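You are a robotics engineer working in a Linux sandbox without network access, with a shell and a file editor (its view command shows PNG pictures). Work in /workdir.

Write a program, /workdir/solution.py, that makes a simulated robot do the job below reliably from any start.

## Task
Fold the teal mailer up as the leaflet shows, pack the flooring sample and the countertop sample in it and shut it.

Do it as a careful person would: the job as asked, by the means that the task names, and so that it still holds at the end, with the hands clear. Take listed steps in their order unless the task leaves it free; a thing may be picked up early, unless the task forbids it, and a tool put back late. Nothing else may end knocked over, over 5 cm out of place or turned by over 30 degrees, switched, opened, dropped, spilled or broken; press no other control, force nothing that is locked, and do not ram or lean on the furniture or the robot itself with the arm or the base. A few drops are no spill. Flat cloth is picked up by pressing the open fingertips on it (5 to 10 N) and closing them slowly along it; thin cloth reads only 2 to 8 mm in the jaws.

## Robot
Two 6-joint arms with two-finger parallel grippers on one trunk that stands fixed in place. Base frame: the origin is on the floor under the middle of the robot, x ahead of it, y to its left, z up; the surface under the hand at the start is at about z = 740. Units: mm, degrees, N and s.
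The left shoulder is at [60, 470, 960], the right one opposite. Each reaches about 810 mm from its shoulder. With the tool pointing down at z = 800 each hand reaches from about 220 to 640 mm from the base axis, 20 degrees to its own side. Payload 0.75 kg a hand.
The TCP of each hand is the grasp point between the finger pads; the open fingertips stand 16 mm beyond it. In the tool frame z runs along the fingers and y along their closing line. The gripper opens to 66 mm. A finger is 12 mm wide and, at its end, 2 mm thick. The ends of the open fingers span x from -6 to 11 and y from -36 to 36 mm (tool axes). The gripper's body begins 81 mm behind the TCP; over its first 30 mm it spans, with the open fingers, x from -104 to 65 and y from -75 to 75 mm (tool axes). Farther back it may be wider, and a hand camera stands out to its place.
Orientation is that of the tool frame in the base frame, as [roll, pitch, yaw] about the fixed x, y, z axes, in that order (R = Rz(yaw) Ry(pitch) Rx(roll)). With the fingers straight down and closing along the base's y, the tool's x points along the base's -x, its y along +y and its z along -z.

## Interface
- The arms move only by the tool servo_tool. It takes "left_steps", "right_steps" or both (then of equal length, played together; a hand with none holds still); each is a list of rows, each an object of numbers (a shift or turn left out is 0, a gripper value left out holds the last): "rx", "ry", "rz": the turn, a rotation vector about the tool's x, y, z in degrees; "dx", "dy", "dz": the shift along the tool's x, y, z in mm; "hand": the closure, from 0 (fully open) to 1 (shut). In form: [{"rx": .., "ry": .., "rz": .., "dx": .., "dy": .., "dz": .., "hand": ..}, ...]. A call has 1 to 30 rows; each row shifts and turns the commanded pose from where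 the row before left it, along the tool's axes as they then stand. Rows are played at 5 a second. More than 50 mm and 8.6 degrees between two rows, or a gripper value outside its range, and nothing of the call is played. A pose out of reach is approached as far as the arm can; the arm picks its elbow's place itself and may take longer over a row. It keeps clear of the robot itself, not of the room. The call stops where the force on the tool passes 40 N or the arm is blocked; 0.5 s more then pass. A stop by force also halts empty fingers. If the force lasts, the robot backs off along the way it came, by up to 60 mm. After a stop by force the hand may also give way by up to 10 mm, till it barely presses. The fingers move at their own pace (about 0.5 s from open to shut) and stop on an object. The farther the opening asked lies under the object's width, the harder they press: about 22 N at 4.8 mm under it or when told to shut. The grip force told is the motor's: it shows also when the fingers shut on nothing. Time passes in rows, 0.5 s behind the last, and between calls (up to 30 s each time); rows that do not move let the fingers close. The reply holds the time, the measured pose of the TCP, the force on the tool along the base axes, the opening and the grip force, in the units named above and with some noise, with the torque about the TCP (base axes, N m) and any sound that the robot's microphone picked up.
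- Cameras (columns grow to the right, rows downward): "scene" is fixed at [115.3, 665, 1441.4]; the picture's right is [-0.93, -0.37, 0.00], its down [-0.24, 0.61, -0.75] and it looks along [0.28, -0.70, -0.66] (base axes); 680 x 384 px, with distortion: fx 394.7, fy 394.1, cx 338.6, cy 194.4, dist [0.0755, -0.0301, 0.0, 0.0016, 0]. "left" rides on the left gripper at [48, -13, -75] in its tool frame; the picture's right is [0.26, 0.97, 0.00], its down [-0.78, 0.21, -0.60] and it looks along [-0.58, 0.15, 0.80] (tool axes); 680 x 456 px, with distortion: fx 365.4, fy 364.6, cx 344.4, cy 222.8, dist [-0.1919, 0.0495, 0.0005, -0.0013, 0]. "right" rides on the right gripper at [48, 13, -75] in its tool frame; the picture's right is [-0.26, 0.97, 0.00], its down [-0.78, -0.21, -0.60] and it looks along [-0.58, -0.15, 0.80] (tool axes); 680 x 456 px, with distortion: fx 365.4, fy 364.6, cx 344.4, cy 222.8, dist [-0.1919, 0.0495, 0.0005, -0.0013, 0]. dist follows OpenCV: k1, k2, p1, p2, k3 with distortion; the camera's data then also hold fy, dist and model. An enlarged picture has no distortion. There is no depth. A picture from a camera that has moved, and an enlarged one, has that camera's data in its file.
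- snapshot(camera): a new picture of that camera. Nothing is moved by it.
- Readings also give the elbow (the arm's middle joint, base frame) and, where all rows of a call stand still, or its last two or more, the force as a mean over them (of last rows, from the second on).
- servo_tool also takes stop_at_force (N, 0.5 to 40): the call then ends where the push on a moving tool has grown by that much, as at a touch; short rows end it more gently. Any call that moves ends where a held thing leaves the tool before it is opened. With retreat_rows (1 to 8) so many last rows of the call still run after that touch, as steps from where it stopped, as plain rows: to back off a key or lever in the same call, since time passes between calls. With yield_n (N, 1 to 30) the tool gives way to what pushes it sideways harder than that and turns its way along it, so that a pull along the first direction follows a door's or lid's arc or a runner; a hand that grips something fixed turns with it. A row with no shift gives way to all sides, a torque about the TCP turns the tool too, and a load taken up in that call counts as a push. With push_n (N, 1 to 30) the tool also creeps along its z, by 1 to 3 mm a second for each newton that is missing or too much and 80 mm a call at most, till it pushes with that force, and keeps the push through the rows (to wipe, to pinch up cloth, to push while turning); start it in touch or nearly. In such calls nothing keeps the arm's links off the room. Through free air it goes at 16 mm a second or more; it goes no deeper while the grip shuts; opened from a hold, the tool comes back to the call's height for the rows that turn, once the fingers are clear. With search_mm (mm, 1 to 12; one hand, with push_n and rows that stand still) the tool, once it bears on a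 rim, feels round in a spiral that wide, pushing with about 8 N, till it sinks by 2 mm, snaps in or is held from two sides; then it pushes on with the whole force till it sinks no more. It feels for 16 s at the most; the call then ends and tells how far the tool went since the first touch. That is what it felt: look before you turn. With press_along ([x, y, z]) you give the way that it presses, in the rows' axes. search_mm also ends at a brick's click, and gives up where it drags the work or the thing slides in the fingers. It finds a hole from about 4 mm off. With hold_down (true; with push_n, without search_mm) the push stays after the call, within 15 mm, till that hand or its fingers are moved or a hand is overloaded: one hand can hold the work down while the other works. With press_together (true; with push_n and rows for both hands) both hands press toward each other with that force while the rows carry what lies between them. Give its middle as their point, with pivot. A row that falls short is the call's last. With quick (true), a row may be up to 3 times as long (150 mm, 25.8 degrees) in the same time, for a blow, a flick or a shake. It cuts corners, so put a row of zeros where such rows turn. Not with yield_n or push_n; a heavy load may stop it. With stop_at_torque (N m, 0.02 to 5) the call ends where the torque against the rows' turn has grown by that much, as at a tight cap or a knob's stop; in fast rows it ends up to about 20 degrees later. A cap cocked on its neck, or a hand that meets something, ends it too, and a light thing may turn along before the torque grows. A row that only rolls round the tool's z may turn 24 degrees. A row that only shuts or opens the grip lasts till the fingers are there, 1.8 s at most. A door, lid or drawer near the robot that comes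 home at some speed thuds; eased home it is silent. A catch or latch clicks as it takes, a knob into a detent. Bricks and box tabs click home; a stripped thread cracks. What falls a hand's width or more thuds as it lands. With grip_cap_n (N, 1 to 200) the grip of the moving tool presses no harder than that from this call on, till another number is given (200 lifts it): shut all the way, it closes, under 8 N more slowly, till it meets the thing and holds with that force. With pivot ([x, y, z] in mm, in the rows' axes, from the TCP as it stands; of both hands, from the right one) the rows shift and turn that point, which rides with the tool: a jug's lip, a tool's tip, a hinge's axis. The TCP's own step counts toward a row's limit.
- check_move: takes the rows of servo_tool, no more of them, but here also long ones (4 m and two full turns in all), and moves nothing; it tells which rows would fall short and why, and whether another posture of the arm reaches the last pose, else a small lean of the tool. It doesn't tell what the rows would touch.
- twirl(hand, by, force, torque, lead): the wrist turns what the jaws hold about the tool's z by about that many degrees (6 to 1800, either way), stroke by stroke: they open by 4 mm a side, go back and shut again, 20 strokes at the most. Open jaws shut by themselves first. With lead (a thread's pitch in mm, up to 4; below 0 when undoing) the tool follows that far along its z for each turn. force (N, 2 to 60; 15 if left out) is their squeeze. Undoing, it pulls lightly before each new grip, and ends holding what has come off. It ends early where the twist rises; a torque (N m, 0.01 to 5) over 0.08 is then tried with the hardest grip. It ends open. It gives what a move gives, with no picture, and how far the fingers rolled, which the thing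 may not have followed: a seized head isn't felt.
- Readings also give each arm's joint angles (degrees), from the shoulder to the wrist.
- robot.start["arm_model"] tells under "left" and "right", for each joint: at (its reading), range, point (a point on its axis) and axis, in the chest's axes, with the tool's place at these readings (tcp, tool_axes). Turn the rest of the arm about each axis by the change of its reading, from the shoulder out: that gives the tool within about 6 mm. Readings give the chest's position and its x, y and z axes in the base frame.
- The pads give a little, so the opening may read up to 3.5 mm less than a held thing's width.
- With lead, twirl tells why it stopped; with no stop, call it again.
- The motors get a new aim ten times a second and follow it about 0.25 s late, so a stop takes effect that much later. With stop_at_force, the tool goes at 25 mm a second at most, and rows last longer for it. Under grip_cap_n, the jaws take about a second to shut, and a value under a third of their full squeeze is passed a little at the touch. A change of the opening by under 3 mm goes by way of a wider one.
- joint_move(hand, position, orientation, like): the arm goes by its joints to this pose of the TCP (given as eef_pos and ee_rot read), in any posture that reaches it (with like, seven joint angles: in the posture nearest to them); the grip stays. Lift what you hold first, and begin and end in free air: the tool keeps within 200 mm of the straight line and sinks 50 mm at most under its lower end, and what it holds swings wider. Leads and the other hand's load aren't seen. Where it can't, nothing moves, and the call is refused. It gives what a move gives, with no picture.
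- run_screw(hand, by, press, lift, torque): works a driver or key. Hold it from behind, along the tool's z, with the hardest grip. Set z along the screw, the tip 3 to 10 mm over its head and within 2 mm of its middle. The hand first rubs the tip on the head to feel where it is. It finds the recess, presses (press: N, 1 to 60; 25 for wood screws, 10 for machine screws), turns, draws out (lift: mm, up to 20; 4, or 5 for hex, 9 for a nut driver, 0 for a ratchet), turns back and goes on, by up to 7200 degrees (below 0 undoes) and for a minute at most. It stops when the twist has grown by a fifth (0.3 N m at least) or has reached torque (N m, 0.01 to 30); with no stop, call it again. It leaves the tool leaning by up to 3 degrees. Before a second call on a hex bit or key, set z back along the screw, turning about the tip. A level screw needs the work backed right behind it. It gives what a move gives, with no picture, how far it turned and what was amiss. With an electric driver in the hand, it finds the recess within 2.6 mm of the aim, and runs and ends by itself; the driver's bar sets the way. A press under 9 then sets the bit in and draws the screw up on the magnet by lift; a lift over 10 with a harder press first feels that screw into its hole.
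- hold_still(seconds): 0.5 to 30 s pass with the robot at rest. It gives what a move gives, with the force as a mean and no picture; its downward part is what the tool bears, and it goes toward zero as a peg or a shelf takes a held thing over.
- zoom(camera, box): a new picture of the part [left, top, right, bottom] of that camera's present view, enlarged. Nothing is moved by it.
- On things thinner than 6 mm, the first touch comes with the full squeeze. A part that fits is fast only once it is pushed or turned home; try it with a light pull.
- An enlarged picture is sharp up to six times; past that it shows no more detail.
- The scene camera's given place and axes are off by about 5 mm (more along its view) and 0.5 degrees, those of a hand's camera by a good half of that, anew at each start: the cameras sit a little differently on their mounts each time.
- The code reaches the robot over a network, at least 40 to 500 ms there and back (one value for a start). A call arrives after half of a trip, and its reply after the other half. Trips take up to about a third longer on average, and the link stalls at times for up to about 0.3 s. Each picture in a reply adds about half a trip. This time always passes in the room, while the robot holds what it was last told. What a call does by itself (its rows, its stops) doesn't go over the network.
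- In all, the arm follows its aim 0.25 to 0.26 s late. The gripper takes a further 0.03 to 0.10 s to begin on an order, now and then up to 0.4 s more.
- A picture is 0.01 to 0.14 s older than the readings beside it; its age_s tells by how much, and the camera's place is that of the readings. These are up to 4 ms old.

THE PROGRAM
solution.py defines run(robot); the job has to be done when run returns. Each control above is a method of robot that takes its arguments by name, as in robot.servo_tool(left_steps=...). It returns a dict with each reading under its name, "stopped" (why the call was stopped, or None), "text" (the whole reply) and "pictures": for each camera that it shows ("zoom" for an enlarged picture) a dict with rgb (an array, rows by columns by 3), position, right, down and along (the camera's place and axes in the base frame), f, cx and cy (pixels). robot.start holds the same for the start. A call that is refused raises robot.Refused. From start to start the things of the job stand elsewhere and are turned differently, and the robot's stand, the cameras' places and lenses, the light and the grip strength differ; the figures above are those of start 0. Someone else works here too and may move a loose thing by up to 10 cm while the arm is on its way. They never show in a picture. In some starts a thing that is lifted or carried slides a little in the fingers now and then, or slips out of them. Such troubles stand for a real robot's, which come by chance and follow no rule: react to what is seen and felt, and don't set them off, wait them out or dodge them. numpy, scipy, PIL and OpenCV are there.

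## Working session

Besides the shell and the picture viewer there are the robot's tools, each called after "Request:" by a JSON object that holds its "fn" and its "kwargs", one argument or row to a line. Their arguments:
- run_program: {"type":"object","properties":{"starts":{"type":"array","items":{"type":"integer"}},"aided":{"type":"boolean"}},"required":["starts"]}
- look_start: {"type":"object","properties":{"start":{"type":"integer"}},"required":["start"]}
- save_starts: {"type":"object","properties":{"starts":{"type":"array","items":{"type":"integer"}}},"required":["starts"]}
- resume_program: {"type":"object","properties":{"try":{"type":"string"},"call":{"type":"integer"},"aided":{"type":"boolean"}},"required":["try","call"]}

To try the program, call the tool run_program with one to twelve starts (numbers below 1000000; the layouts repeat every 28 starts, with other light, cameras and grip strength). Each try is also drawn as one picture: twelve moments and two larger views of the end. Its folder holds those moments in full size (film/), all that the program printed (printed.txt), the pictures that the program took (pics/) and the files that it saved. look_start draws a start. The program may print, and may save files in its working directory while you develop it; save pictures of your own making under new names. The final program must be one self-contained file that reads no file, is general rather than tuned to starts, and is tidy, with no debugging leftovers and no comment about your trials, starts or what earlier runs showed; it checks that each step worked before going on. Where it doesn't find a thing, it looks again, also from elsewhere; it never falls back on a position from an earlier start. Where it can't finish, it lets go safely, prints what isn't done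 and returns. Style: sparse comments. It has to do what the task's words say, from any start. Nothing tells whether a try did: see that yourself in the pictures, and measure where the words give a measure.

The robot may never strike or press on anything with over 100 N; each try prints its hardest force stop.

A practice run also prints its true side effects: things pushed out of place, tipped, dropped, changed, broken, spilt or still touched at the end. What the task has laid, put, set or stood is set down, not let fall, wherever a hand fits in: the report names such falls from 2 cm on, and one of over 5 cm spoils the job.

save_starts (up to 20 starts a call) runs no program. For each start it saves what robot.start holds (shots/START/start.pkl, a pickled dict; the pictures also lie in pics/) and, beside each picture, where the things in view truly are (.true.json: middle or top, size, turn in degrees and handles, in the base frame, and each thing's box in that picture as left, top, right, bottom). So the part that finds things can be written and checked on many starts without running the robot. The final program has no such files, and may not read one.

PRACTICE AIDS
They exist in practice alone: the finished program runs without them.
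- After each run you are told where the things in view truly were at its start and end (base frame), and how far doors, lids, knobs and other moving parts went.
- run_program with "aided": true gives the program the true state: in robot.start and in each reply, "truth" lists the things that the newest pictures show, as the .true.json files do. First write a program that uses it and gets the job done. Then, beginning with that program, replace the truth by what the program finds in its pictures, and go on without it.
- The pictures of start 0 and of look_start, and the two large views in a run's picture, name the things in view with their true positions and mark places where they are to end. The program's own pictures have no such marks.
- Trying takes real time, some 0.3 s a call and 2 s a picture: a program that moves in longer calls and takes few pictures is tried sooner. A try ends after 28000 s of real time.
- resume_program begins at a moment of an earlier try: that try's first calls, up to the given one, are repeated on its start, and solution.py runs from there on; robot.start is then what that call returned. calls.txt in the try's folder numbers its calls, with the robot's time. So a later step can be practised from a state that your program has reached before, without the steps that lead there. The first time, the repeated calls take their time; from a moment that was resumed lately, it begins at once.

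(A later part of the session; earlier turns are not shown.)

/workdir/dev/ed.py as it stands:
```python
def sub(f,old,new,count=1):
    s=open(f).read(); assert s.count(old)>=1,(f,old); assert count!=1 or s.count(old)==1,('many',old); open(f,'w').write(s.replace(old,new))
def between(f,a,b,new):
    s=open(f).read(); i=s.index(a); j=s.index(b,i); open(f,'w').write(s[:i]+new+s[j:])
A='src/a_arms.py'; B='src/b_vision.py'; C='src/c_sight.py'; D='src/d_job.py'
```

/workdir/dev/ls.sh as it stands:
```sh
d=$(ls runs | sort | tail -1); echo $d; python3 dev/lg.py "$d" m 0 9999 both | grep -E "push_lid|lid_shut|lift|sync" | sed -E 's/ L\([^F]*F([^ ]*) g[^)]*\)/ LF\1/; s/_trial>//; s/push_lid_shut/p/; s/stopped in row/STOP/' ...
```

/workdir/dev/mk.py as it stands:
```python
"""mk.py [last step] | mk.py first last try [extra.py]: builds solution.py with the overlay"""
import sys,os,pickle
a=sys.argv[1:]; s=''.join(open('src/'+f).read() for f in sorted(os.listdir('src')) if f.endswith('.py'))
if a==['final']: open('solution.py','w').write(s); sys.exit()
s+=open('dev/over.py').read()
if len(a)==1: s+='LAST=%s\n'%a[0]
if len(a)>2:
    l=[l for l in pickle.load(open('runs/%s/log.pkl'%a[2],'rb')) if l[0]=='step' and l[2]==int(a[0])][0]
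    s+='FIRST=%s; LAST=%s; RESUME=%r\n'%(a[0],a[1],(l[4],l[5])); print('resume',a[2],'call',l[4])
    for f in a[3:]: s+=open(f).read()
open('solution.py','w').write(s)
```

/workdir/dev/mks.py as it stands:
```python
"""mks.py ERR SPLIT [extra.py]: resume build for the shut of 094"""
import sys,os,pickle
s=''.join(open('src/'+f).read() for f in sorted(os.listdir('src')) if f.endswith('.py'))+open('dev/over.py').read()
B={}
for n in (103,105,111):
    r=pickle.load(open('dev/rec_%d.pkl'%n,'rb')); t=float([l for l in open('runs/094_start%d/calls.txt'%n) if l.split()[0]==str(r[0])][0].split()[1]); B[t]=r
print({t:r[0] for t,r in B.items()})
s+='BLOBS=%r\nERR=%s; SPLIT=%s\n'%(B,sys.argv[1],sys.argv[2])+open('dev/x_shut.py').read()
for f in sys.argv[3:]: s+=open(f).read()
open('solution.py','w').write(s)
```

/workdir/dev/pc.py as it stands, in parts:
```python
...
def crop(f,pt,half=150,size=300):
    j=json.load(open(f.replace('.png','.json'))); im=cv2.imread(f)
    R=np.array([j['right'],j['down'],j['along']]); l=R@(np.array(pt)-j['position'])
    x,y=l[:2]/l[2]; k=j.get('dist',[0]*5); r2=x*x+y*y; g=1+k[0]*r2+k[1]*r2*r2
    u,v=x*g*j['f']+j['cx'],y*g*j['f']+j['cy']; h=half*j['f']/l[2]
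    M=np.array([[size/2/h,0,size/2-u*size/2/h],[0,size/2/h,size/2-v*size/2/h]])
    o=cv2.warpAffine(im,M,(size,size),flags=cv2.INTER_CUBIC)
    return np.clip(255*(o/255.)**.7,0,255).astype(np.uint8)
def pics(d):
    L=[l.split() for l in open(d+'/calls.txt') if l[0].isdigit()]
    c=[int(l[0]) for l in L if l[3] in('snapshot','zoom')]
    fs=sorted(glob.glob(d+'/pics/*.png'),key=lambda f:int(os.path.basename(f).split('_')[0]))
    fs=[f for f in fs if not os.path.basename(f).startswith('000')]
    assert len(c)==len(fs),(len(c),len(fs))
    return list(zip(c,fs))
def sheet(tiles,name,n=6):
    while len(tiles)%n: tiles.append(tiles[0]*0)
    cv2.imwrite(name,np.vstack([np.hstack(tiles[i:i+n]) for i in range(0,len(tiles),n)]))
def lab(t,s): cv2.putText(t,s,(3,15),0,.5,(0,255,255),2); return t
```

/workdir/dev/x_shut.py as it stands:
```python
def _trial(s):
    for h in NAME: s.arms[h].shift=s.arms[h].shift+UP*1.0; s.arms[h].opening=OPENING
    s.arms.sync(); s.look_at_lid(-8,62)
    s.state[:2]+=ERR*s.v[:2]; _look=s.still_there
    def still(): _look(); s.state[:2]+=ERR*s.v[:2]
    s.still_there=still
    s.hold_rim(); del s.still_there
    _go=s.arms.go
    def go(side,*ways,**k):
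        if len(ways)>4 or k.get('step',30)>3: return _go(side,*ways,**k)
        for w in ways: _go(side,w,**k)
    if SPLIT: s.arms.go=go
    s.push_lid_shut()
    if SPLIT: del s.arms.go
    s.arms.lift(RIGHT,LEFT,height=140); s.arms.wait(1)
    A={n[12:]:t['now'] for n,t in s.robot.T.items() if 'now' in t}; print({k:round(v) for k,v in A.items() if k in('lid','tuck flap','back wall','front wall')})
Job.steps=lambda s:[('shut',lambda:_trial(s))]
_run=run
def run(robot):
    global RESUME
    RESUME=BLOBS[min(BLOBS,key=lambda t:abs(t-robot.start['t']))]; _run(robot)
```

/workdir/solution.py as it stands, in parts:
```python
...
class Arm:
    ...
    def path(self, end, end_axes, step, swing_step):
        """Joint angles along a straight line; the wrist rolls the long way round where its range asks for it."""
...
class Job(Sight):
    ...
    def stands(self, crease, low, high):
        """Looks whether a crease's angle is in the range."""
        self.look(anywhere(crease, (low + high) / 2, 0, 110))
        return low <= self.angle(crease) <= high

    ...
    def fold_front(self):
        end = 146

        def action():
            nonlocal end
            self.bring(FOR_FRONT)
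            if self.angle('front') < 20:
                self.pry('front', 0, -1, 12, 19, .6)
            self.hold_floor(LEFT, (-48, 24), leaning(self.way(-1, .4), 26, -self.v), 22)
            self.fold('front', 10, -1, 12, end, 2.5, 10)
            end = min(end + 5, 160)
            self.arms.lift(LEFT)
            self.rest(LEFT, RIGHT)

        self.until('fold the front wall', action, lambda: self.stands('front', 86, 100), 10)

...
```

Request:
{"fn": "resume_program", "kwargs": {
  "try": "094_start105",
  "call": 744,
  "aided": true
}}

```text
start 105: the program ran to its end; ended at 1345 s after 38 calls; force stops 0; side effects: none; picture: runs/098_start105/film.png
truly, at the start (base frame, mm): teal mailer middle [363.0, 26.0, 741.0], turned -122.0 degrees; flooring sample middle [488.0, -333.0, 748.0], turned -29.0 degrees; teal mailer inside top [367.0, 24.0, 743.0], turned -122.0 degrees; countertop sample middle [503.0, 323.0, 748.0], turned 45.0 degrees; teal mailer left outer wall middle [431.0, 132.0, 741.0], turned to -0.0 degrees (shut 90.0, open 0.0); teal mailer left front ear middle [351.0, 170.0, 741.0], turned to -0.0 degrees (shut 90.0, open 0.0); teal mailer left wall top middle [450.0, 162.0, 741.0], turned to 0.0 degrees (shut 90.0, open 0.0); teal mailer left inner wall middle [469.0, 192.0, 741.0], turned to 0.0 degrees (shut 90.0, open 0.0); teal mailer left back ear middle [499.0, 76.0, 741.0], turned to 0.0 degrees (shut 90.0, open 0.0); teal mailer front wall middle [288.0, 73.0, 741.0], turned to 0.0 degrees (shut 90.0, open 0.0); teal mailer right back ear middle [376.0, -118.0, 741.0], turned to 0.0 degrees (shut 90.0, open 0.0); teal mailer right outer wall middle [296.0, -81.0, 741.0], turned to -0.0 degrees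 (shut 90.0, open 0.0); teal mailer right wall top middle [277.0, -111.0, 741.0], turned to 0.0 degrees (shut 90.0, open 0.0); teal mailer right inner wall middle [258.0, -141.0, 741.0], turned to 0.0 degrees (shut 90.0, open 0.0); teal mailer back wall middle [439.0, -22.0, 741.0], turned to -0.0 degrees (shut 90.0, open 0.0); teal mailer right lid wing middle [456.0, -158.0, 741.0], turned to 0.0 degrees (shut 90.0, open 0.0)
truly, at the end (base frame, mm): teal mailer middle [341.0, 8.0, 741.0], turned -90.0 degrees; flooring sample middle [339.0, 0.0, 751.0], turned -89.0 degrees; teal mailer inside top [345.0, 8.0, 743.0], turned -90.0 degrees; countertop sample middle [346.0, 10.0, 767.0], turned 91.0 degrees; teal mailer left wall top middle [341.0, 98.0, 807.0], turned to 89.7 degrees (shut 90.0, open 0.0); teal mailer lid middle [349.0, 8.0, 804.0], turned to 98.3 degrees (shut 90.0, open 0.0); teal mailer left lid wing middle [350.0, 87.0, 780.0], turned to 98.6 degrees (shut 90.0, open 0.0); teal mailer left outer wall middle [341.0, 102.0, 774.0], turned to 89.5 degrees (shut 90.0, open 0.0); teal mailer left inner wall middle [341.0, 95.0, 775.0], turned to 89.6 degrees (shut 90.0, open 0.0); teal mailer left front ear middle [309.0, 98.0, 774.0], turned to 89.5 degrees (shut 90.0, open 0.0); teal mailer left back ear middle [376.0, 98.0, 775.0], turned to 89.5 degrees (shut 90.0, open 0.0); teal mailer front wall middle [283.0, 8.0, 774.0], turned to 87.9 degrees (shut 90.0, open 0.0); teal mailer tuck flap middle [291.0, 8.0, 773.0], turned to 80.5 degrees (shut 90.0, open 0.0); teal mailer right wall top middle [341.0, -82.0, 807.0], turned to 88.9 degrees (shut 90.0, open 0.0); teal mailer right lid wing middle [350.0, -71.0, 780.0], turned to 98.0 degrees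 (shut 90.0, open 0.0); teal mailer right front ear middle [308.0, -82.0, 774.0], turned to 89.5 degrees (shut 90.0, open 0.0)
truly, parts that move: teal mailer left outer wall turns from 90 (shut) to 0 (open) degrees: -0 at the start, -0 to 89.5 on the way, 89.5 at the end; teal mailer left front ear turns from 90 (shut) to 0 (open) degrees: -0 at the start, -0 to 89.5 on the way, 89.5 at the end; teal mailer left wall top turns from 90 (shut) to 0 (open) degrees: 0 at the start, 0 to 89.7 on the way, 89.7 at the end; teal mailer left inner wall turns from 90 (shut) to 0 (open) degrees: 0 at the start, 0 to 89.7 on the way, 89.6 at the end; teal mailer left back ear turns from 90 (shut) to 0 (open) degrees: 0 at the start, 0 to 89.6 on the way, 89.5 at the end; teal mailer front wall turns from 90 (shut) to 0 (open) degrees: 0 at the start, 0 to 88 on the way, 87.9 at the end; teal mailer right back ear turns from 90 (shut) to 0 (open) degrees: 0 at the start, 0 to 0 on the way, 0 at the end; teal mailer right outer wall turns from 90 (shut) to 0 (open) degrees: -0 at the start, -0 to 89.5 on the way, 89.5 at the end
{'lid': 98, 'front wall': 88, 'tuck flap': 80}
real 127 t 1345
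```

```bash
cd /workdir; bash dev/ls.sh | tail -n +4; python3 dev/mks.py 6 1
```

```text
763 p R(-10,120,205 e2,-0,10 F-7,6,3 g65.8) LF2,1,11 M341,8,742/-90/0   
764 p R(-12,3,148 e-0,2,1 F-10,8,0 g65.7) LF1,1,12 M341,8,741/-90/0 l=40 t=72  
765 l>p>settle R(-12,1,145 e0,-1,-2 F1,-1,2 g65.8) LF1,1,12 M341,8,741/-90/0 t=74  
766 l>p>settle R(-12,2,149 e-0,-0,2 F-1,1,-3 g65.8) LF1,1,12 M341,8,741/-90/0 l=38 t=75  
767 p R(-11,2,131 e1,5,2 F-0,-0,6 g52.1) LF2,1,12 M341,8,741/-90/0 l=41 t=95  
768 p R(-11,0,115 e1,4,-1 F1,-1,6 g46.2) LF1,1,12 M341,8,741/-90/0 l=52 t=108  
769 l>p>settle R(-11,-2,118 e1,1,2 F-8,5,-0 g46.3) LF1,2,13 M341,8,741/-90/0 t=101  
770 l>p>settle R(-11,-4,116 e1,0,-0 F0,-0,6 g46.6) LF1,1,12 M341,8,741/-90/0 l=53  
771 p R(-12,-7,99 e0,-1,-4 F-1,-1,7 g51.5) LF1,0,11 M341,8,741/-90/0 l=65  
772 p R(-11,-6,87 e1,-2,-4 F3,-6,8 g60.6) LF0,1,13 M341,8,741/-90/0 l=74 t=97  
773 p R(-10,-8,78 e2,-2,-6 F2,-0,10 g62.6) LF1,1,12 M341,8,741/-90/0 l=85 t=91  
774 p R(-7,-16,67 e5,-4,-13 F-8,7,0 g65.6) LF-1,0,12 M341,8,741/-90/0 l=98 t=81  
775 p R(-8,-26,67 e4,-4,-10 F-9,7,-3 g65.4) LF1,1,13 M341,8,741/-90/0   
776 p R(-8,-38,66 e4,-3,-9 F-8,7,-3 g65.3) LF1,0,12 M341,8,741/-90/0 Rfe=90  
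777 ial>p>land R(-9,-38,66 e3,-4,-7 F-0,-0,2 g65.3) LF1,-0,13 M341,8,741/-90/0   
778 ial>p>land R(-10,-38,65 e2,-4,-6 F5,-3,6 g65.0) LF1,1,12 M341,8,741/-90/0   
779 ial>p>land R(-9,-38,65 e0,0,-1 F-3,2,18 g64.9) LF0,1,11 M341,8,741/-90/0   
780 ial>p>wait R(-9,-38,65 e0,-0,-1 F-3,2,15 g65.2) LF1,-0,13 M341,8,741/-90/0   
781 lift R(-11,-39,139 e-1,-1,-1 F-0,-0,-5 g65.1) LF-0,-1,-5 M341,8,741/-90/0   
{1413.4: 709, 1280.1: 744, 1272.8: 691}
```

Request:
{"fn": "resume_program", "kwargs": {
  "try": "094_start105",
  "call": 744,
  "aided": true
}}

```text
start 105: the program ran to its end; ended at 1346 s after 40 calls; force stops 0; side effects: none; picture: runs/099_start105/film.png
truly, at the start (base frame, mm): teal mailer middle [363.0, 26.0, 741.0], turned -122.0 degrees; flooring sample middle [488.0, -333.0, 748.0], turned -29.0 degrees; teal mailer inside top [367.0, 24.0, 743.0], turned -122.0 degrees; countertop sample middle [503.0, 323.0, 748.0], turned 45.0 degrees; teal mailer left outer wall middle [431.0, 132.0, 741.0], turned to -0.0 degrees (shut 90.0, open 0.0); teal mailer left front ear middle [351.0, 170.0, 741.0], turned to -0.0 degrees (shut 90.0, open 0.0); teal mailer left wall top middle [450.0, 162.0, 741.0], turned to 0.0 degrees (shut 90.0, open 0.0); teal mailer left inner wall middle [469.0, 192.0, 741.0], turned to 0.0 degrees (shut 90.0, open 0.0); teal mailer left back ear middle [499.0, 76.0, 741.0], turned to 0.0 degrees (shut 90.0, open 0.0); teal mailer front wall middle [288.0, 73.0, 741.0], turned to 0.0 degrees (shut 90.0, open 0.0); teal mailer right back ear middle [376.0, -118.0, 741.0], turned to 0.0 degrees (shut 90.0, open 0.0); teal mailer right outer wall middle [296.0, -81.0, 741.0], turned to -0.0 degrees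 (shut 90.0, open 0.0); teal mailer right wall top middle [277.0, -111.0, 741.0], turned to 0.0 degrees (shut 90.0, open 0.0); teal mailer right inner wall middle [258.0, -141.0, 741.0], turned to 0.0 degrees (shut 90.0, open 0.0); teal mailer back wall middle [439.0, -22.0, 741.0], turned to -0.0 degrees (shut 90.0, open 0.0); teal mailer right lid wing middle [456.0, -158.0, 741.0], turned to 0.0 degrees (shut 90.0, open 0.0)
truly, at the end (base frame, mm): teal mailer middle [347.0, 8.0, 741.0], turned -87.0 degrees; flooring sample middle [345.0, -1.0, 751.0], turned -86.0 degrees; teal mailer inside top [351.0, 8.0, 743.0], turned -87.0 degrees; countertop sample middle [351.0, 10.0, 767.0], turned 94.0 degrees; teal mailer left wall top middle [343.0, 98.0, 807.0], turned to 89.8 degrees (shut 90.0, open 0.0); teal mailer lid middle [348.0, 8.0, 804.0], turned to 92.0 degrees (shut 90.0, open 0.0); teal mailer left lid wing middle [345.0, 86.0, 780.0], turned to 98.4 degrees (shut 90.0, open 0.0); teal mailer left outer wall middle [342.0, 101.0, 774.0], turned to 89.6 degrees (shut 90.0, open 0.0); teal mailer left inner wall middle [343.0, 94.0, 775.0], turned to 89.5 degrees (shut 90.0, open 0.0); teal mailer left back ear middle [374.0, 99.0, 772.0], turned to 89.7 degrees (shut 90.0, open 0.0); teal mailer left front ear middle [310.0, 96.0, 774.0], turned to 89.5 degrees (shut 90.0, open 0.0); teal mailer front wall middle [289.0, 5.0, 774.0], turned to 88.0 degrees (shut 90.0, open 0.0); teal mailer tuck flap middle [293.0, 5.0, 773.0], turned to 87.5 degrees (shut 90.0, open 0.0); teal mailer right wall top middle [351.0, -82.0, 807.0], turned to 88.8 degrees (shut 90.0, open 0.0); teal mailer right lid wing middle [353.0, -71.0, 780.0], turned to 97.9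 degrees (shut 90.0, open 0.0); teal mailer back wall middle [403.0, 10.0, 774.0], turned to 90.5 degrees (shut 90.0, open 0.0)
truly, parts that move: teal mailer left outer wall turns from 90 (shut) to 0 (open) degrees: -0 at the start, -0 to 89.8 on the way, 89.6 at the end; teal mailer left front ear turns from 90 (shut) to 0 (open) degrees: -0 at the start, -0 to 89.6 on the way, 89.5 at the end; teal mailer left wall top turns from 90 (shut) to 0 (open) degrees: 0 at the start, 0 to 89.8 on the way, 89.8 at the end; teal mailer left inner wall turns from 90 (shut) to 0 (open) degrees: 0 at the start, 0 to 89.7 on the way, 89.5 at the end; teal mailer left back ear turns from 90 (shut) to 0 (open) degrees: 0 at the start, 0 to 90.1 on the way, 89.7 at the end; teal mailer front wall turns from 90 (shut) to 0 (open) degrees: 0 at the start, 0 to 88 on the way, 88 at the end; teal mailer right back ear turns from 90 (shut) to 0 (open) degrees: 0 at the start, 0 to 0 on the way, 0 at the end; teal mailer right outer wall turns from 90 (shut) to 0 (open) degrees: -0 at the start, -0 to 89.5 on the way, 89.5 at the end
{'lid': 92, 'front wall': 88, 'tuck flap': 88, 'back wall': 90}
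real 125 t 1346
```

```bash
cd /workdir; bash dev/ls.sh | tail -n +4
```

```text
764 p R(-13,120,203 e-1,-0,9 F-8,9,2 g65.8) LF-0,0,14 M341,8,741/-90/0   
765 p R(-11,3,149 e1,2,2 F-10,8,1 g65.7) LF0,1,14 M341,8,741/-90/0 l=46 t=63  
766 l>p>settle R(-11,3,148 e1,1,2 F9,-5,2 g65.8) LF0,2,13 M341,8,741/-90/0 t=64  
767 l>p>settle R(-13,2,147 e-1,0,-0 F9,-7,2 g65.9) LF1,0,14 M341,8,741/-90/0 t=68  
768 p R(-13,-6,125 e-1,-3,-4 F-1,-1,7 g53.0) LF-0,1,14 M341,8,741/-90/0 l=52 t=100  
769 p R(-13,-8,114 e-1,-4,-2 F1,-4,9 g48.1) LF1,2,14 M341,8,741/-90/0 l=57 t=115  
770 l>p>settle R(-13,-5,119 e-1,-1,3 F-9,1,3 g48.0) LF1,1,16 M341,8,741/-90/0 l=54  
771 l>p>settle R(-13,-4,119 e-1,-0,3 F9,-11,5 g48.1) LF1,3,12 M342,8,741/-90/0   
772 p R(-9,-1,103 e3,5,0 F3,-4,13 g52.8) LF-0,2,14 M348,8,741/-87/0 l=55  
773 p R(-9,0,93 e3,5,3 F4,-5,18 g61.7) LF-0,1,13 M348,8,741/-87/0 l=60  
774 p R(-9,-3,84 e3,3,0 F4,-3,18 g64.3) LF-0,-0,13 M348,8,741/-87/0 l=72  
775 p R(-9,-7,81 e3,6,1 F-7,9,5 g65.8) LF0,0,14 M348,8,741/-87/0 b=85 l=75 t=111  
776 p R(-8,-12,82 e4,9,5 F-4,9,5 g65.8) LF-0,1,14 M348,8,741/-87/0 b=90 l=70  
777 p R(-8,-32,74 e4,2,-1 F-7,8,-0 g63.3) LF-1,1,14 M347,8,741/-87/0 b=91 l=83 t=95  
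778 ial>p>land R(-9,-33,71 e3,2,-2 F-2,2,6 g63.3) LF1,-1,13 M347,8,741/-87/0 l=86 t=93  
779 ial>p>land R(-8,-34,66 e4,0,-5 F-1,1,6 g63.2) LF1,-0,14 M347,8,741/-87/0 l=91 t=88  
780 ial>p>land R(-8,-35,66 e4,-0,-3 F6,-1,10 g65.8) LF-0,0,15 M347,8,741/-87/0   
781 ial>p>land R(-8,-34,66 e0,0,0 F-1,2,17 g65.7) LF-0,1,14 M347,8,741/-87/0   
782 ial>p>wait R(-8,-35,66 e0,-0,0 F-1,1,16 g66.1) LF1,0,14 M347,8,741/-87/0   
783 lift R(-9,-35,139 e-1,-0,-1 F1,0,-4 g66.1) LF-0,-1,-5 M347,8,741/-87/0   
```

```bash
cd /workdir; cp -r src dev/src_099; cat > dev/t6.py <<'E'
from pc import *
T=[]
for s,lo,hi in ((100,222,445),(108,233,405),(109,229,348),(106,223,345)):
    P=[p for p in pics('runs/094_start%d'%s) if lo<p[0]<hi and 'right' in p[1]]
    print(s,[p[0] for p in P])
    for k,f in P: T.append(lab(crop(f,(300,0,750),190,190),'%d %d'%(s,k)))
sheet(T,'dev/t.png',9)
E
python3 dev/t6.py
```

```text
100 [225, 229, 242, 246, 275, 278, 282, 295, 299, 332, 335, 339, 368, 371, 375, 387, 391, 425, 443]
108 [236, 240, 253, 257, 288, 291, 295, 334, 337, 341, 353, 357, 385, 403]
109 [232, 236, 249, 253, 283, 301, 312, 315, 319, 332, 336, 346]
106 [226, 230, 243, 247, 276, 279, 283, 293, 297, 325, 343]
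```

View /workdir/dev/t.png

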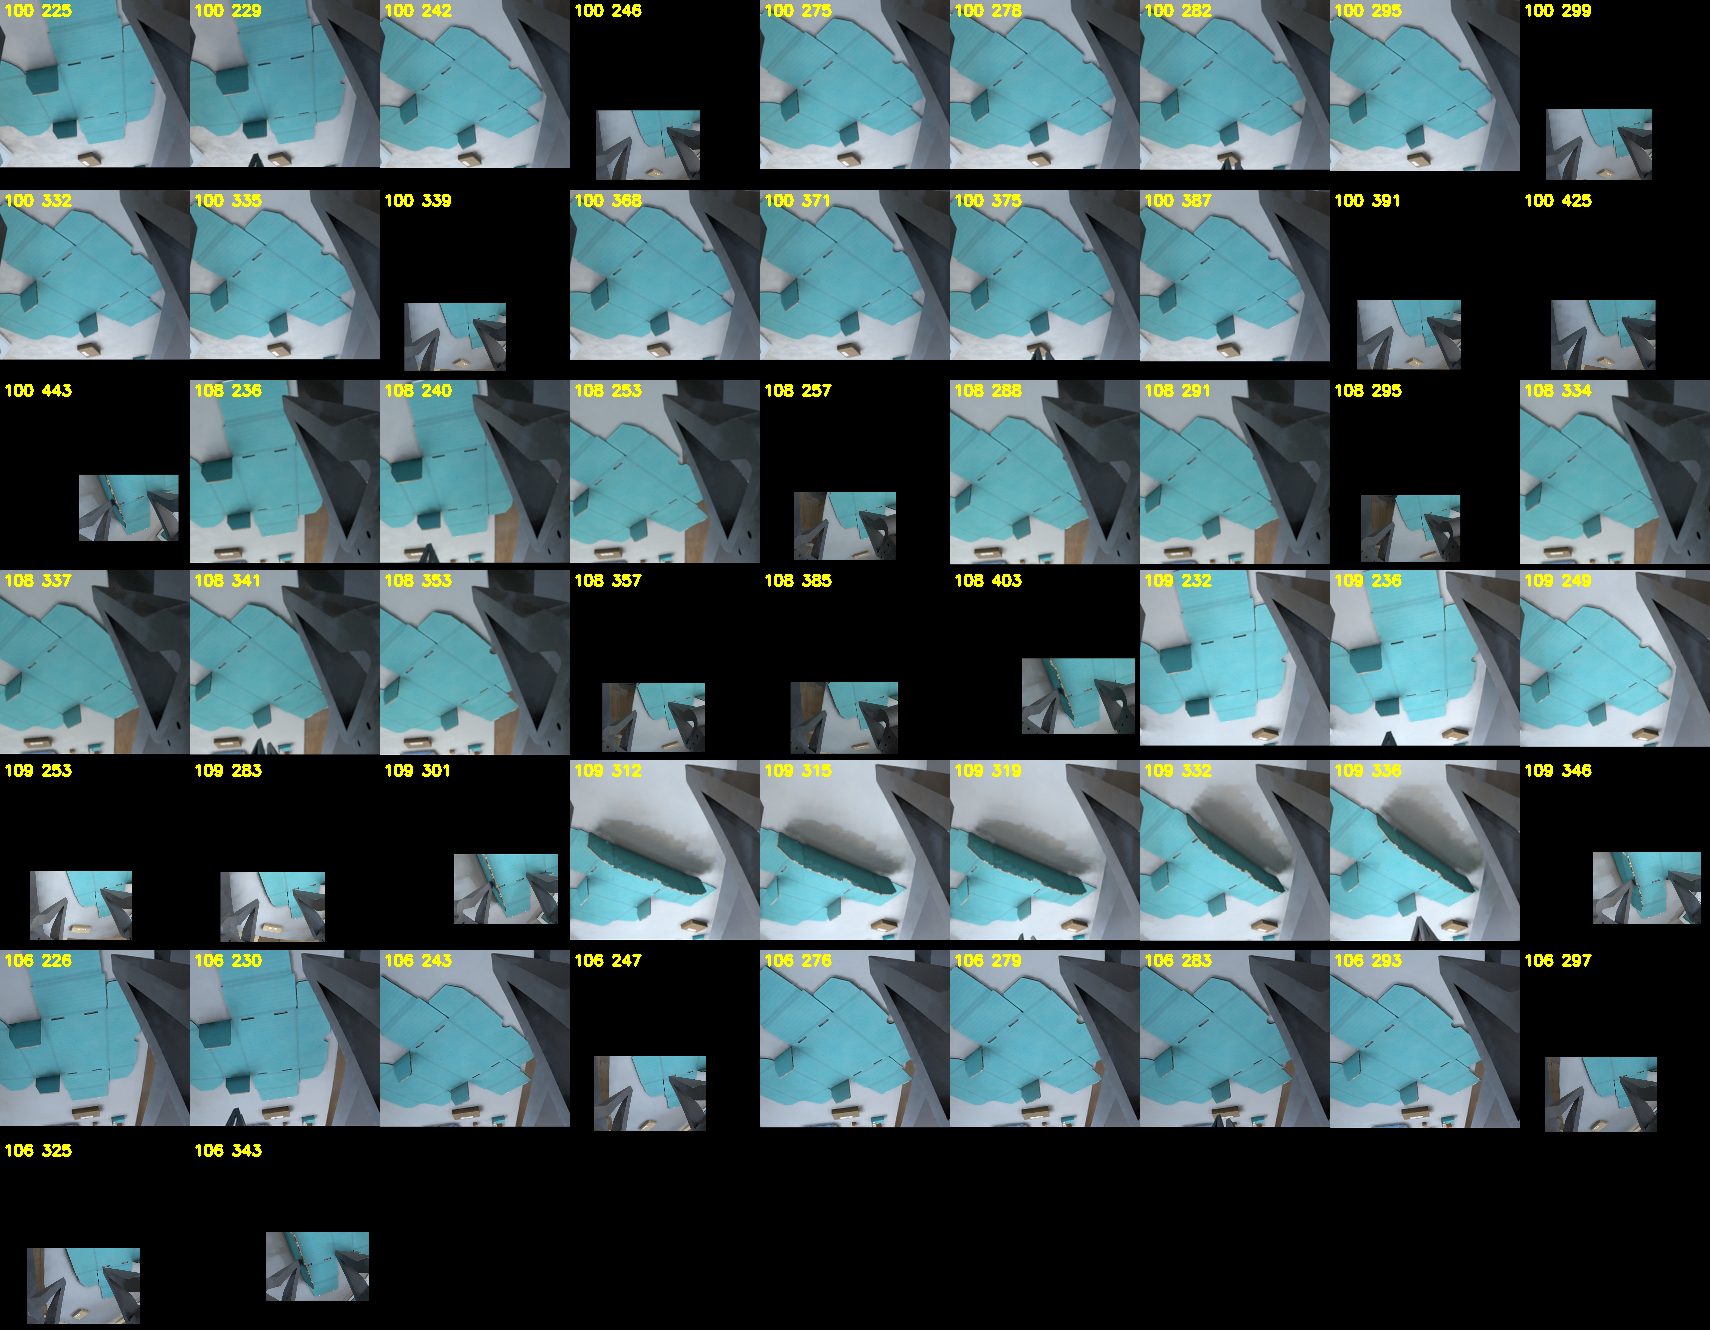

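```bash
cd /workdir; python3 - <<'E'
import sys; sys.path.insert(0,'dev')
from ed import *
sub(D,"lambda: self.stands('front', 86, 100), 10)","lambda: self.stands('front', 86, 100), 14)")
E
python3 dev/mk.py; timeout 500 python3 dev/dry2.py 2>&1 | tail -4; python3 dev/mk.py final; cp solution.py dev/sol_100.py; diff dev/sol_094.py solution.py
```

```text
right wing ..431 42s 
left wing ..443 42s 
shutting the lid ..481 87s 
real 9 t 1095
229,230c229,230
<     def sync(self):
<         """Sets both commanded poses anew, as any stop resets them."""
---
>     def sync(self, moving=()):
>         """Sets both commanded poses anew, as any stop resets them; a hand that holds the work comes first."""
233c233
<             for arm in self.arm.values():
---
>             for arm in sorted(self.arm.values(), key=lambda arm: arm.side in moving):
280c280
<                 self.sync()
---
>                 self.sync(rows)
1176c1176
<         self.until('fold the front wall', action, lambda: self.stands('front', 86, 100), 10)
---
>         self.until('fold the front wall', action, lambda: self.stands('front', 86, 100), 14)
1638c1638
<         def at(ahead, z, gap=OPENING, down=0, lean=22):
---
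>         def at(ahead, z, gap=OPENING, down=0, back=0, lean=22):
1640c1640
<             return self.at(-12, hinge - ahead + gap / 2, z), self.across(LEFT, -lean), gap, -down * UP
---
>             return self.at(-12, hinge - ahead + gap / 2, z), self.across(LEFT, -lean), gap, back * self.v - down * UP
1648c1648
<         self.arms.go(RIGHT, at(94, 129, 52, 2), at(91.5, 116, 46, 3), step=2.5)
---
>         self.arms.go(RIGHT, at(94, 129, 52, 2, 4), at(91.5, 116, 46, 3, 5), step=2.5)
1651c1651
<         self.arms.go(RIGHT, at(97, 103, 51.5, 6), at(101, 90.5, 61.5, 9), at(104.5, 84, down=10), at(110, 80, down=9), step=1.2)
---
>         self.arms.go(RIGHT, at(96, 103, 50.5, 5, 6), at(99, 90.5, 59.5, 7, 6), at(103, 84, 64.5, 9, 4), at(110, 80, down=9), step=1.2)
```

Request:
{"fn": "run_program", "kwargs": {
  "starts": [112,113,114,115,116,117,118,119,120,121,122,123],
  "aided": false
}}

```text
start 112: the program ran to its end; ended at 1571 s after 823 calls; force stops 0; side effects: none; picture: runs/100_start112/film.png
truly, at the start (base frame, mm): teal mailer middle [348.0, -41.0, 741.0], turned -113.0 degrees; flooring sample middle [344.0, -343.0, 748.0], turned 141.0 degrees; teal mailer inside top [351.0, -43.0, 743.0], turned -113.0 degrees; countertop sample middle [401.0, 323.0, 748.0], turned -73.0 degrees; teal mailer right back ear middle [382.0, -182.0, 741.0], turned to 0.0 degrees (shut 90.0, open 0.0); teal mailer right outer wall middle [298.0, -157.0, 741.0], turned to -0.0 degrees (shut 90.0, open 0.0); teal mailer right wall top middle [283.0, -190.0, 741.0], turned to 0.0 degrees (shut 90.0, open 0.0); teal mailer left front ear middle [313.0, 99.0, 741.0], turned to -0.0 degrees (shut 90.0, open 0.0); teal mailer right inner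 wall middle [269.0, -222.0, 741.0], turned to 0.0 degrees (shut 90.0, open 0.0); teal mailer right lid wing middle [468.0, -209.0, 741.0], turned to 0.0 degrees (shut 90.0, open 0.0); teal mailer left wall top middle [412.0, 107.0, 741.0], turned to 0.0 degrees (shut 90.0, open 0.0); teal mailer left outer wall middle [398.0, 74.0, 741.0], turned to -0.0 degrees (shut 90.0, open 0.0); teal mailer left inner wall middle [426.0, 140.0, 741.0], turned to 0.0 degrees (shut 90.0, open 0.0); teal mailer back wall middle [430.0, -77.0, 741.0], turned to -0.0 degrees (shut 90.0, open 0.0); teal mailer right front ear middle [222.0, -112.0, 741.0], turned to -0.0 degrees (shut 90.0, open 0.0); teal mailer lid middle [510.0, -112.0, 741.0], turned to -0.0 degrees (shut 90.0, open 0.0)
truly, at the end (base frame, mm): teal mailer middle [337.0, -3.0, 741.0], turned -100.0 degrees; model steps middle [345.0, 485.0, 748.0], turned -90.0 degrees; model bed middle [260.0, 465.0, 753.0], turned -90.0 degrees; teal mailer right wall top middle [322.0, -92.0, 806.0], turned to 91.2 degrees (shut 90.0, open 0.0); teal mailer left wall top middle [353.0, 86.0, 806.0], turned to 92.0 degrees (shut 90.0, open 0.0); teal mailer right outer wall middle [321.0, -95.0, 774.0], turned to 89.6 degrees (shut 90.0, open 0.0); model sofa middle [255.0, 540.0, 752.0], turned -90.0 degrees; model roof middle [475.0, 525.0, 763.0], turned -88.0 degrees; teal mailer left outer wall middle [353.0, 89.0, 774.0], turned to 89.6 degrees (shut 90.0, open 0.0); teal mailer right inner wall middle [322.0, -88.0, 774.0], turned to 88.1 degrees (shut 90.0, open 0.0); teal mailer right lid wing middle [324.0, -83.0, 780.0], turned to 91.7 degrees (shut 90.0, open 0.0); teal mailer left inner wall middle [352.0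, 82.0, 774.0], turned to 87.4 degrees (shut 90.0, open 0.0); teal mailer left lid wing middle [353.0, 77.0, 780.0], turned to 90.7 degrees (shut 90.0, open 0.0); model porch middle [335.0, 575.0, 758.0], turned -90.0 degrees; teal mailer lid middle [338.0, -3.0, 804.0], turned to 91.3 degrees (shut 90.0, open 0.0); model kitchen counter middle [255.0, 630.0, 756.0], turned -90.0 degrees
truly, parts that move: teal mailer right back ear turns from 90 (shut) to 0 (open) degrees: 0 at the start, 0 to 172 on the way, 89.5 at the end; teal mailer right outer wall turns from 90 (shut) to 0 (open) degrees: -0 at the start, -0.2 to 90.7 on the way, 89.6 at the end; teal mailer right wall top turns from 90 (shut) to 0 (open) degrees: 0 at the start, -0.3 to 98.1 on the way, 91.2 at the end; teal mailer left front ear turns from 90 (shut) to 0 (open) degrees: -0 at the start, -47.6 to 172 on the way, 89.5 at the end; teal mailer right inner wall turns from 90 (shut) to 0 (open) degrees: 0 at the start, -0.1 to 109 on the way, 88.1 at the end; teal mailer right lid wing turns from 90 (shut) to 0 (open) degrees: 0 at the start, 0 to 167 on the way, 91.7 at the end; teal mailer left wall top turns from 90 (shut) to 0 (open) degrees: 0 at the start, -0.2 to 93.9 on the way, 92 at the end; teal mailer left outer wall turns from 90 (shut) to 0 (open) degrees: -0 at the start, -0.1 to 90.9 on the way, 89.6 at the end
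The mailer is folded, packed and shut.

start 113: the program ran to its end; ended at 1501 s after 819 calls; force stops 0; side effects: none; picture: runs/100_start113/film.png
truly, at the start (base frame, mm): teal mailer middle [296.0, 4.0, 741.0], turned -89.0 degrees; flooring sample middle [421.0, -326.0, 748.0], turned 71.0 degrees; teal mailer inside top [300.0, 4.0, 743.0], turned -89.0 degrees; countertop sample middle [317.0, 360.0, 748.0], turned 180.0 degrees; teal mailer left outer wall middle [295.0, 130.0, 741.0], turned to -0.0 degrees (shut 90.0, open 0.0); teal mailer left wall top middle [295.0, 166.0, 741.0], turned to 0.0 degrees (shut 90.0, open 0.0); teal mailer left back ear middle [383.0, 120.0, 741.0], turned to 0.0 degrees (shut 90.0, open 0.0); teal mailer left inner wall middle [295.0, 201.0, 741.0], turned to 0.0 degrees (shut 90.0, open 0.0); teal mailer left front ear middle [208.0, 118.0, 741.0], turned to -0.0 degrees (shut 90.0, open 0.0); teal mailer right outer wall middle [297.0, -122.0, 741.0], turned to -0.0 degrees (shut 90.0, open 0.0); teal mailer back wall middle [386.0, 5.0, 741.0], turned to -0.0 degrees (shut 90.0, open 0.0); teal mailer left lid wing middle [472.0, 111.0, 741.0], turned to 0.0 degrees (shut 90.0, open 0.0); teal mailer right front ear middle [210.0, -112.0, 741.0], turned to -0.0 degrees (shut 90.0, open 0.0); teal mailer right wall top middle [298.0, -158.0, 741.0], turned to 0.0 degrees (shut 90.0, open 0.0); teal mailer right inner wall middle [298.0, -193.0, 741.0], turned to 0.0 degrees (shut 90.0, open 0.0); teal mailer right back ear middle [385.0, -110.0, 741.0], turned to 0.0 degrees (shut 90.0, open 0.0)
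truly, at the end (base frame, mm): teal mailer middle [345.0, -4.0, 741.0], turned -98.0 degrees; teal mailer left wall top middle [357.0, 86.0, 806.0], turned to 92.4 degrees (shut 90.0, open 0.0); teal mailer right wall top middle [333.0, -93.0, 806.0], turned to 91.0 degrees (shut 90.0, open 0.0); model steps middle [295.0, 535.0, 748.0], turned -90.0 degrees; teal mailer left outer wall middle [357.0, 89.0, 774.0], turned to 89.6 degrees (shut 90.0, open 0.0); teal mailer right outer wall middle [333.0, -96.0, 774.0], turned to 89.6 degrees (shut 90.0, open 0.0); teal mailer left inner wall middle [356.0, 82.0, 774.0], turned to 87.0 degrees (shut 90.0, open 0.0); teal mailer left lid wing middle [358.0, 77.0, 780.0], turned to 91.7 degrees (shut 90.0, open 0.0); teal mailer right inner wall middle [333.0, -89.0, 774.0], turned to 88.4 degrees (shut 90.0, open 0.0); model bed middle [210.0, 515.0, 753.0], turned -90.0 degrees; teal mailer right lid wing middle [336.0, -84.0, 780.0], turned to 92.6 degrees (shut 90.0, open 0.0); model roof middle [425.0, 575.0, 763.0], turned -88.0 degrees; model sofa middle [205.0, 590.0, 752.0], turned -90.0 degrees; model porch middle [285.0, 625.0, 758.0], turned -90.0 degrees; teal mailer lid middle [346.0, -4.0, 804.0], turned to 92.1 degrees (shut 90.0, open 0.0); teal mailer back wall middle [401.0, -11.0, 774.0], turned to 90.3 degrees (shut 90.0, open 0.0)
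truly, parts that move: teal mailer left outer wall turns from 90 (shut) to 0 (open) degrees: -0 at the start, -0.2 to 91 on the way, 89.6 at the end; teal mailer left wall top turns from 90 (shut) to 0 (open) degrees: 0 at the start, -0.3 to 93.7 on the way, 92.4 at the end; teal mailer left back ear turns from 90 (shut) to 0 (open) degrees: 0 at the start, 0 to 172 on the way, 89.5 at the end; teal mailer left inner wall turns from 90 (shut) to 0 (open) degrees: 0 at the start, -0.1 to 109.6 on the way, 87 at the end; teal mailer left front ear turns from 90 (shut) to 0 (open) degrees: -0 at the start, -56.2 to 172 on the way, 89.5 at the end; teal mailer right outer wall turns from 90 (shut) to 0 (open) degrees: -0 at the start, -0.2 to 90.9 on the way, 89.6 at the end; teal mailer back wall turns from 90 (shut) to 0 (open) degrees: -0 at the start, -0.4 to 92.5 on the way, 90.3 at the end; teal mailer left lid wing turns from 90 (shut) to 0 (open) degrees: 0 at the start, 0 to 168.3 on the way, 91.7 at the end
The mailer is folded, packed and shut.

start 114: the program ran to its end; ended at 1550 s after 758 calls; force stops 0; side effects: none; picture: runs/100_start114/film.png
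truly, at the start (base frame, mm): teal mailer middle [341.0, -97.0, 741.0], turned -91.0 degrees; flooring sample middle [419.0, -410.0, 748.0], turned 38.0 degrees; teal mailer inside top [345.0, -97.0, 743.0], turned -91.0 degrees; countertop sample middle [380.0, 246.0, 748.0], turned -151.0 degrees; teal mailer left inner wall middle [343.0, 100.0, 741.0], turned to 0.0 degrees (shut 90.0, open 0.0); teal mailer left wall top middle [342.0, 65.0, 741.0], turned to 0.0 degrees (shut 90.0, open 0.0); teal mailer left outer wall middle [342.0, 29.0, 741.0], turned to -0.0 degrees (shut 90.0, open 0.0); teal mailer left back ear middle [430.0, 17.0, 741.0], turned to 0.0 degrees (shut 90.0, open 0.0); teal mailer left front ear middle [254.0, 19.0, 741.0], turned to -0.0 degrees (shut 90.0, open 0.0); teal mailer left lid wing middle [518.0, 7.0, 741.0], turned to 0.0 degrees (shut 90.0, open 0.0); teal mailer back wall middle [430.0, -98.0, 741.0], turned to -0.0 degrees (shut 90.0, open 0.0); teal mailer front wall middle [252.0, -96.0, 741.0], turned to 0.0 degrees (shut 90.0, open 0.0); teal mailer right inner wall middle [338.0, -294.0, 741.0], turned to 0.0 degrees (shut 90.0, open 0.0); teal mailer right wall top middle [339.0, -259.0, 741.0], turned to 0.0 degrees (shut 90.0, open 0.0); teal mailer right back ear middle [427.0, -213.0, 741.0], turned to 0.0 degrees (shut 90.0, open 0.0); teal mailer right outer wall middle [339.0, -223.0, 741.0], turned to -0.0 degrees (shut 90.0, open 0.0)
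truly, at the end (base frame, mm): teal mailer middle [344.0, -6.0, 741.0], turned -98.0 degrees; model steps middle [345.0, 435.0, 748.0], turned -90.0 degrees; model bed middle [260.0, 415.0, 753.0], turned -90.0 degrees; model roof middle [475.0, 475.0, 763.0], turned -88.0 degrees; model sofa middle [255.0, 490.0, 752.0], turned -90.0 degrees; model porch middle [335.0, 525.0, 758.0], turned -90.0 degrees; teal mailer right wall top middle [332.0, -95.0, 806.0], turned to 91.5 degrees (shut 90.0, open 0.0); teal mailer left wall top middle [356.0, 84.0, 806.0], turned to 91.2 degrees (shut 90.0, open 0.0); teal mailer right outer wall middle [332.0, -98.0, 774.0], turned to 89.6 degrees (shut 90.0, open 0.0); teal mailer right inner wall middle [333.0, -91.0, 774.0], turned to 87.9 degrees (shut 90.0, open 0.0); teal mailer right lid wing middle [337.0, -85.0, 781.0], turned to 96.8 degrees (shut 90.0, open 0.0); teal mailer left outer wall middle [356.0, 87.0, 774.0], turned to 89.6 degrees (shut 90.0, open 0.0); teal mailer left inner wall middle [355.0, 80.0, 774.0], turned to 88.1 degrees (shut 90.0, open 0.0); teal mailer left lid wing middle [358.0, 73.0, 781.0], turned to 96.4 degrees (shut 90.0, open 0.0); model tree middle [420.0, 600.0, 769.0], turned -90.0 degrees; model kitchen counter middle [255.0, 580.0, 756.0], turned -90.0 degrees
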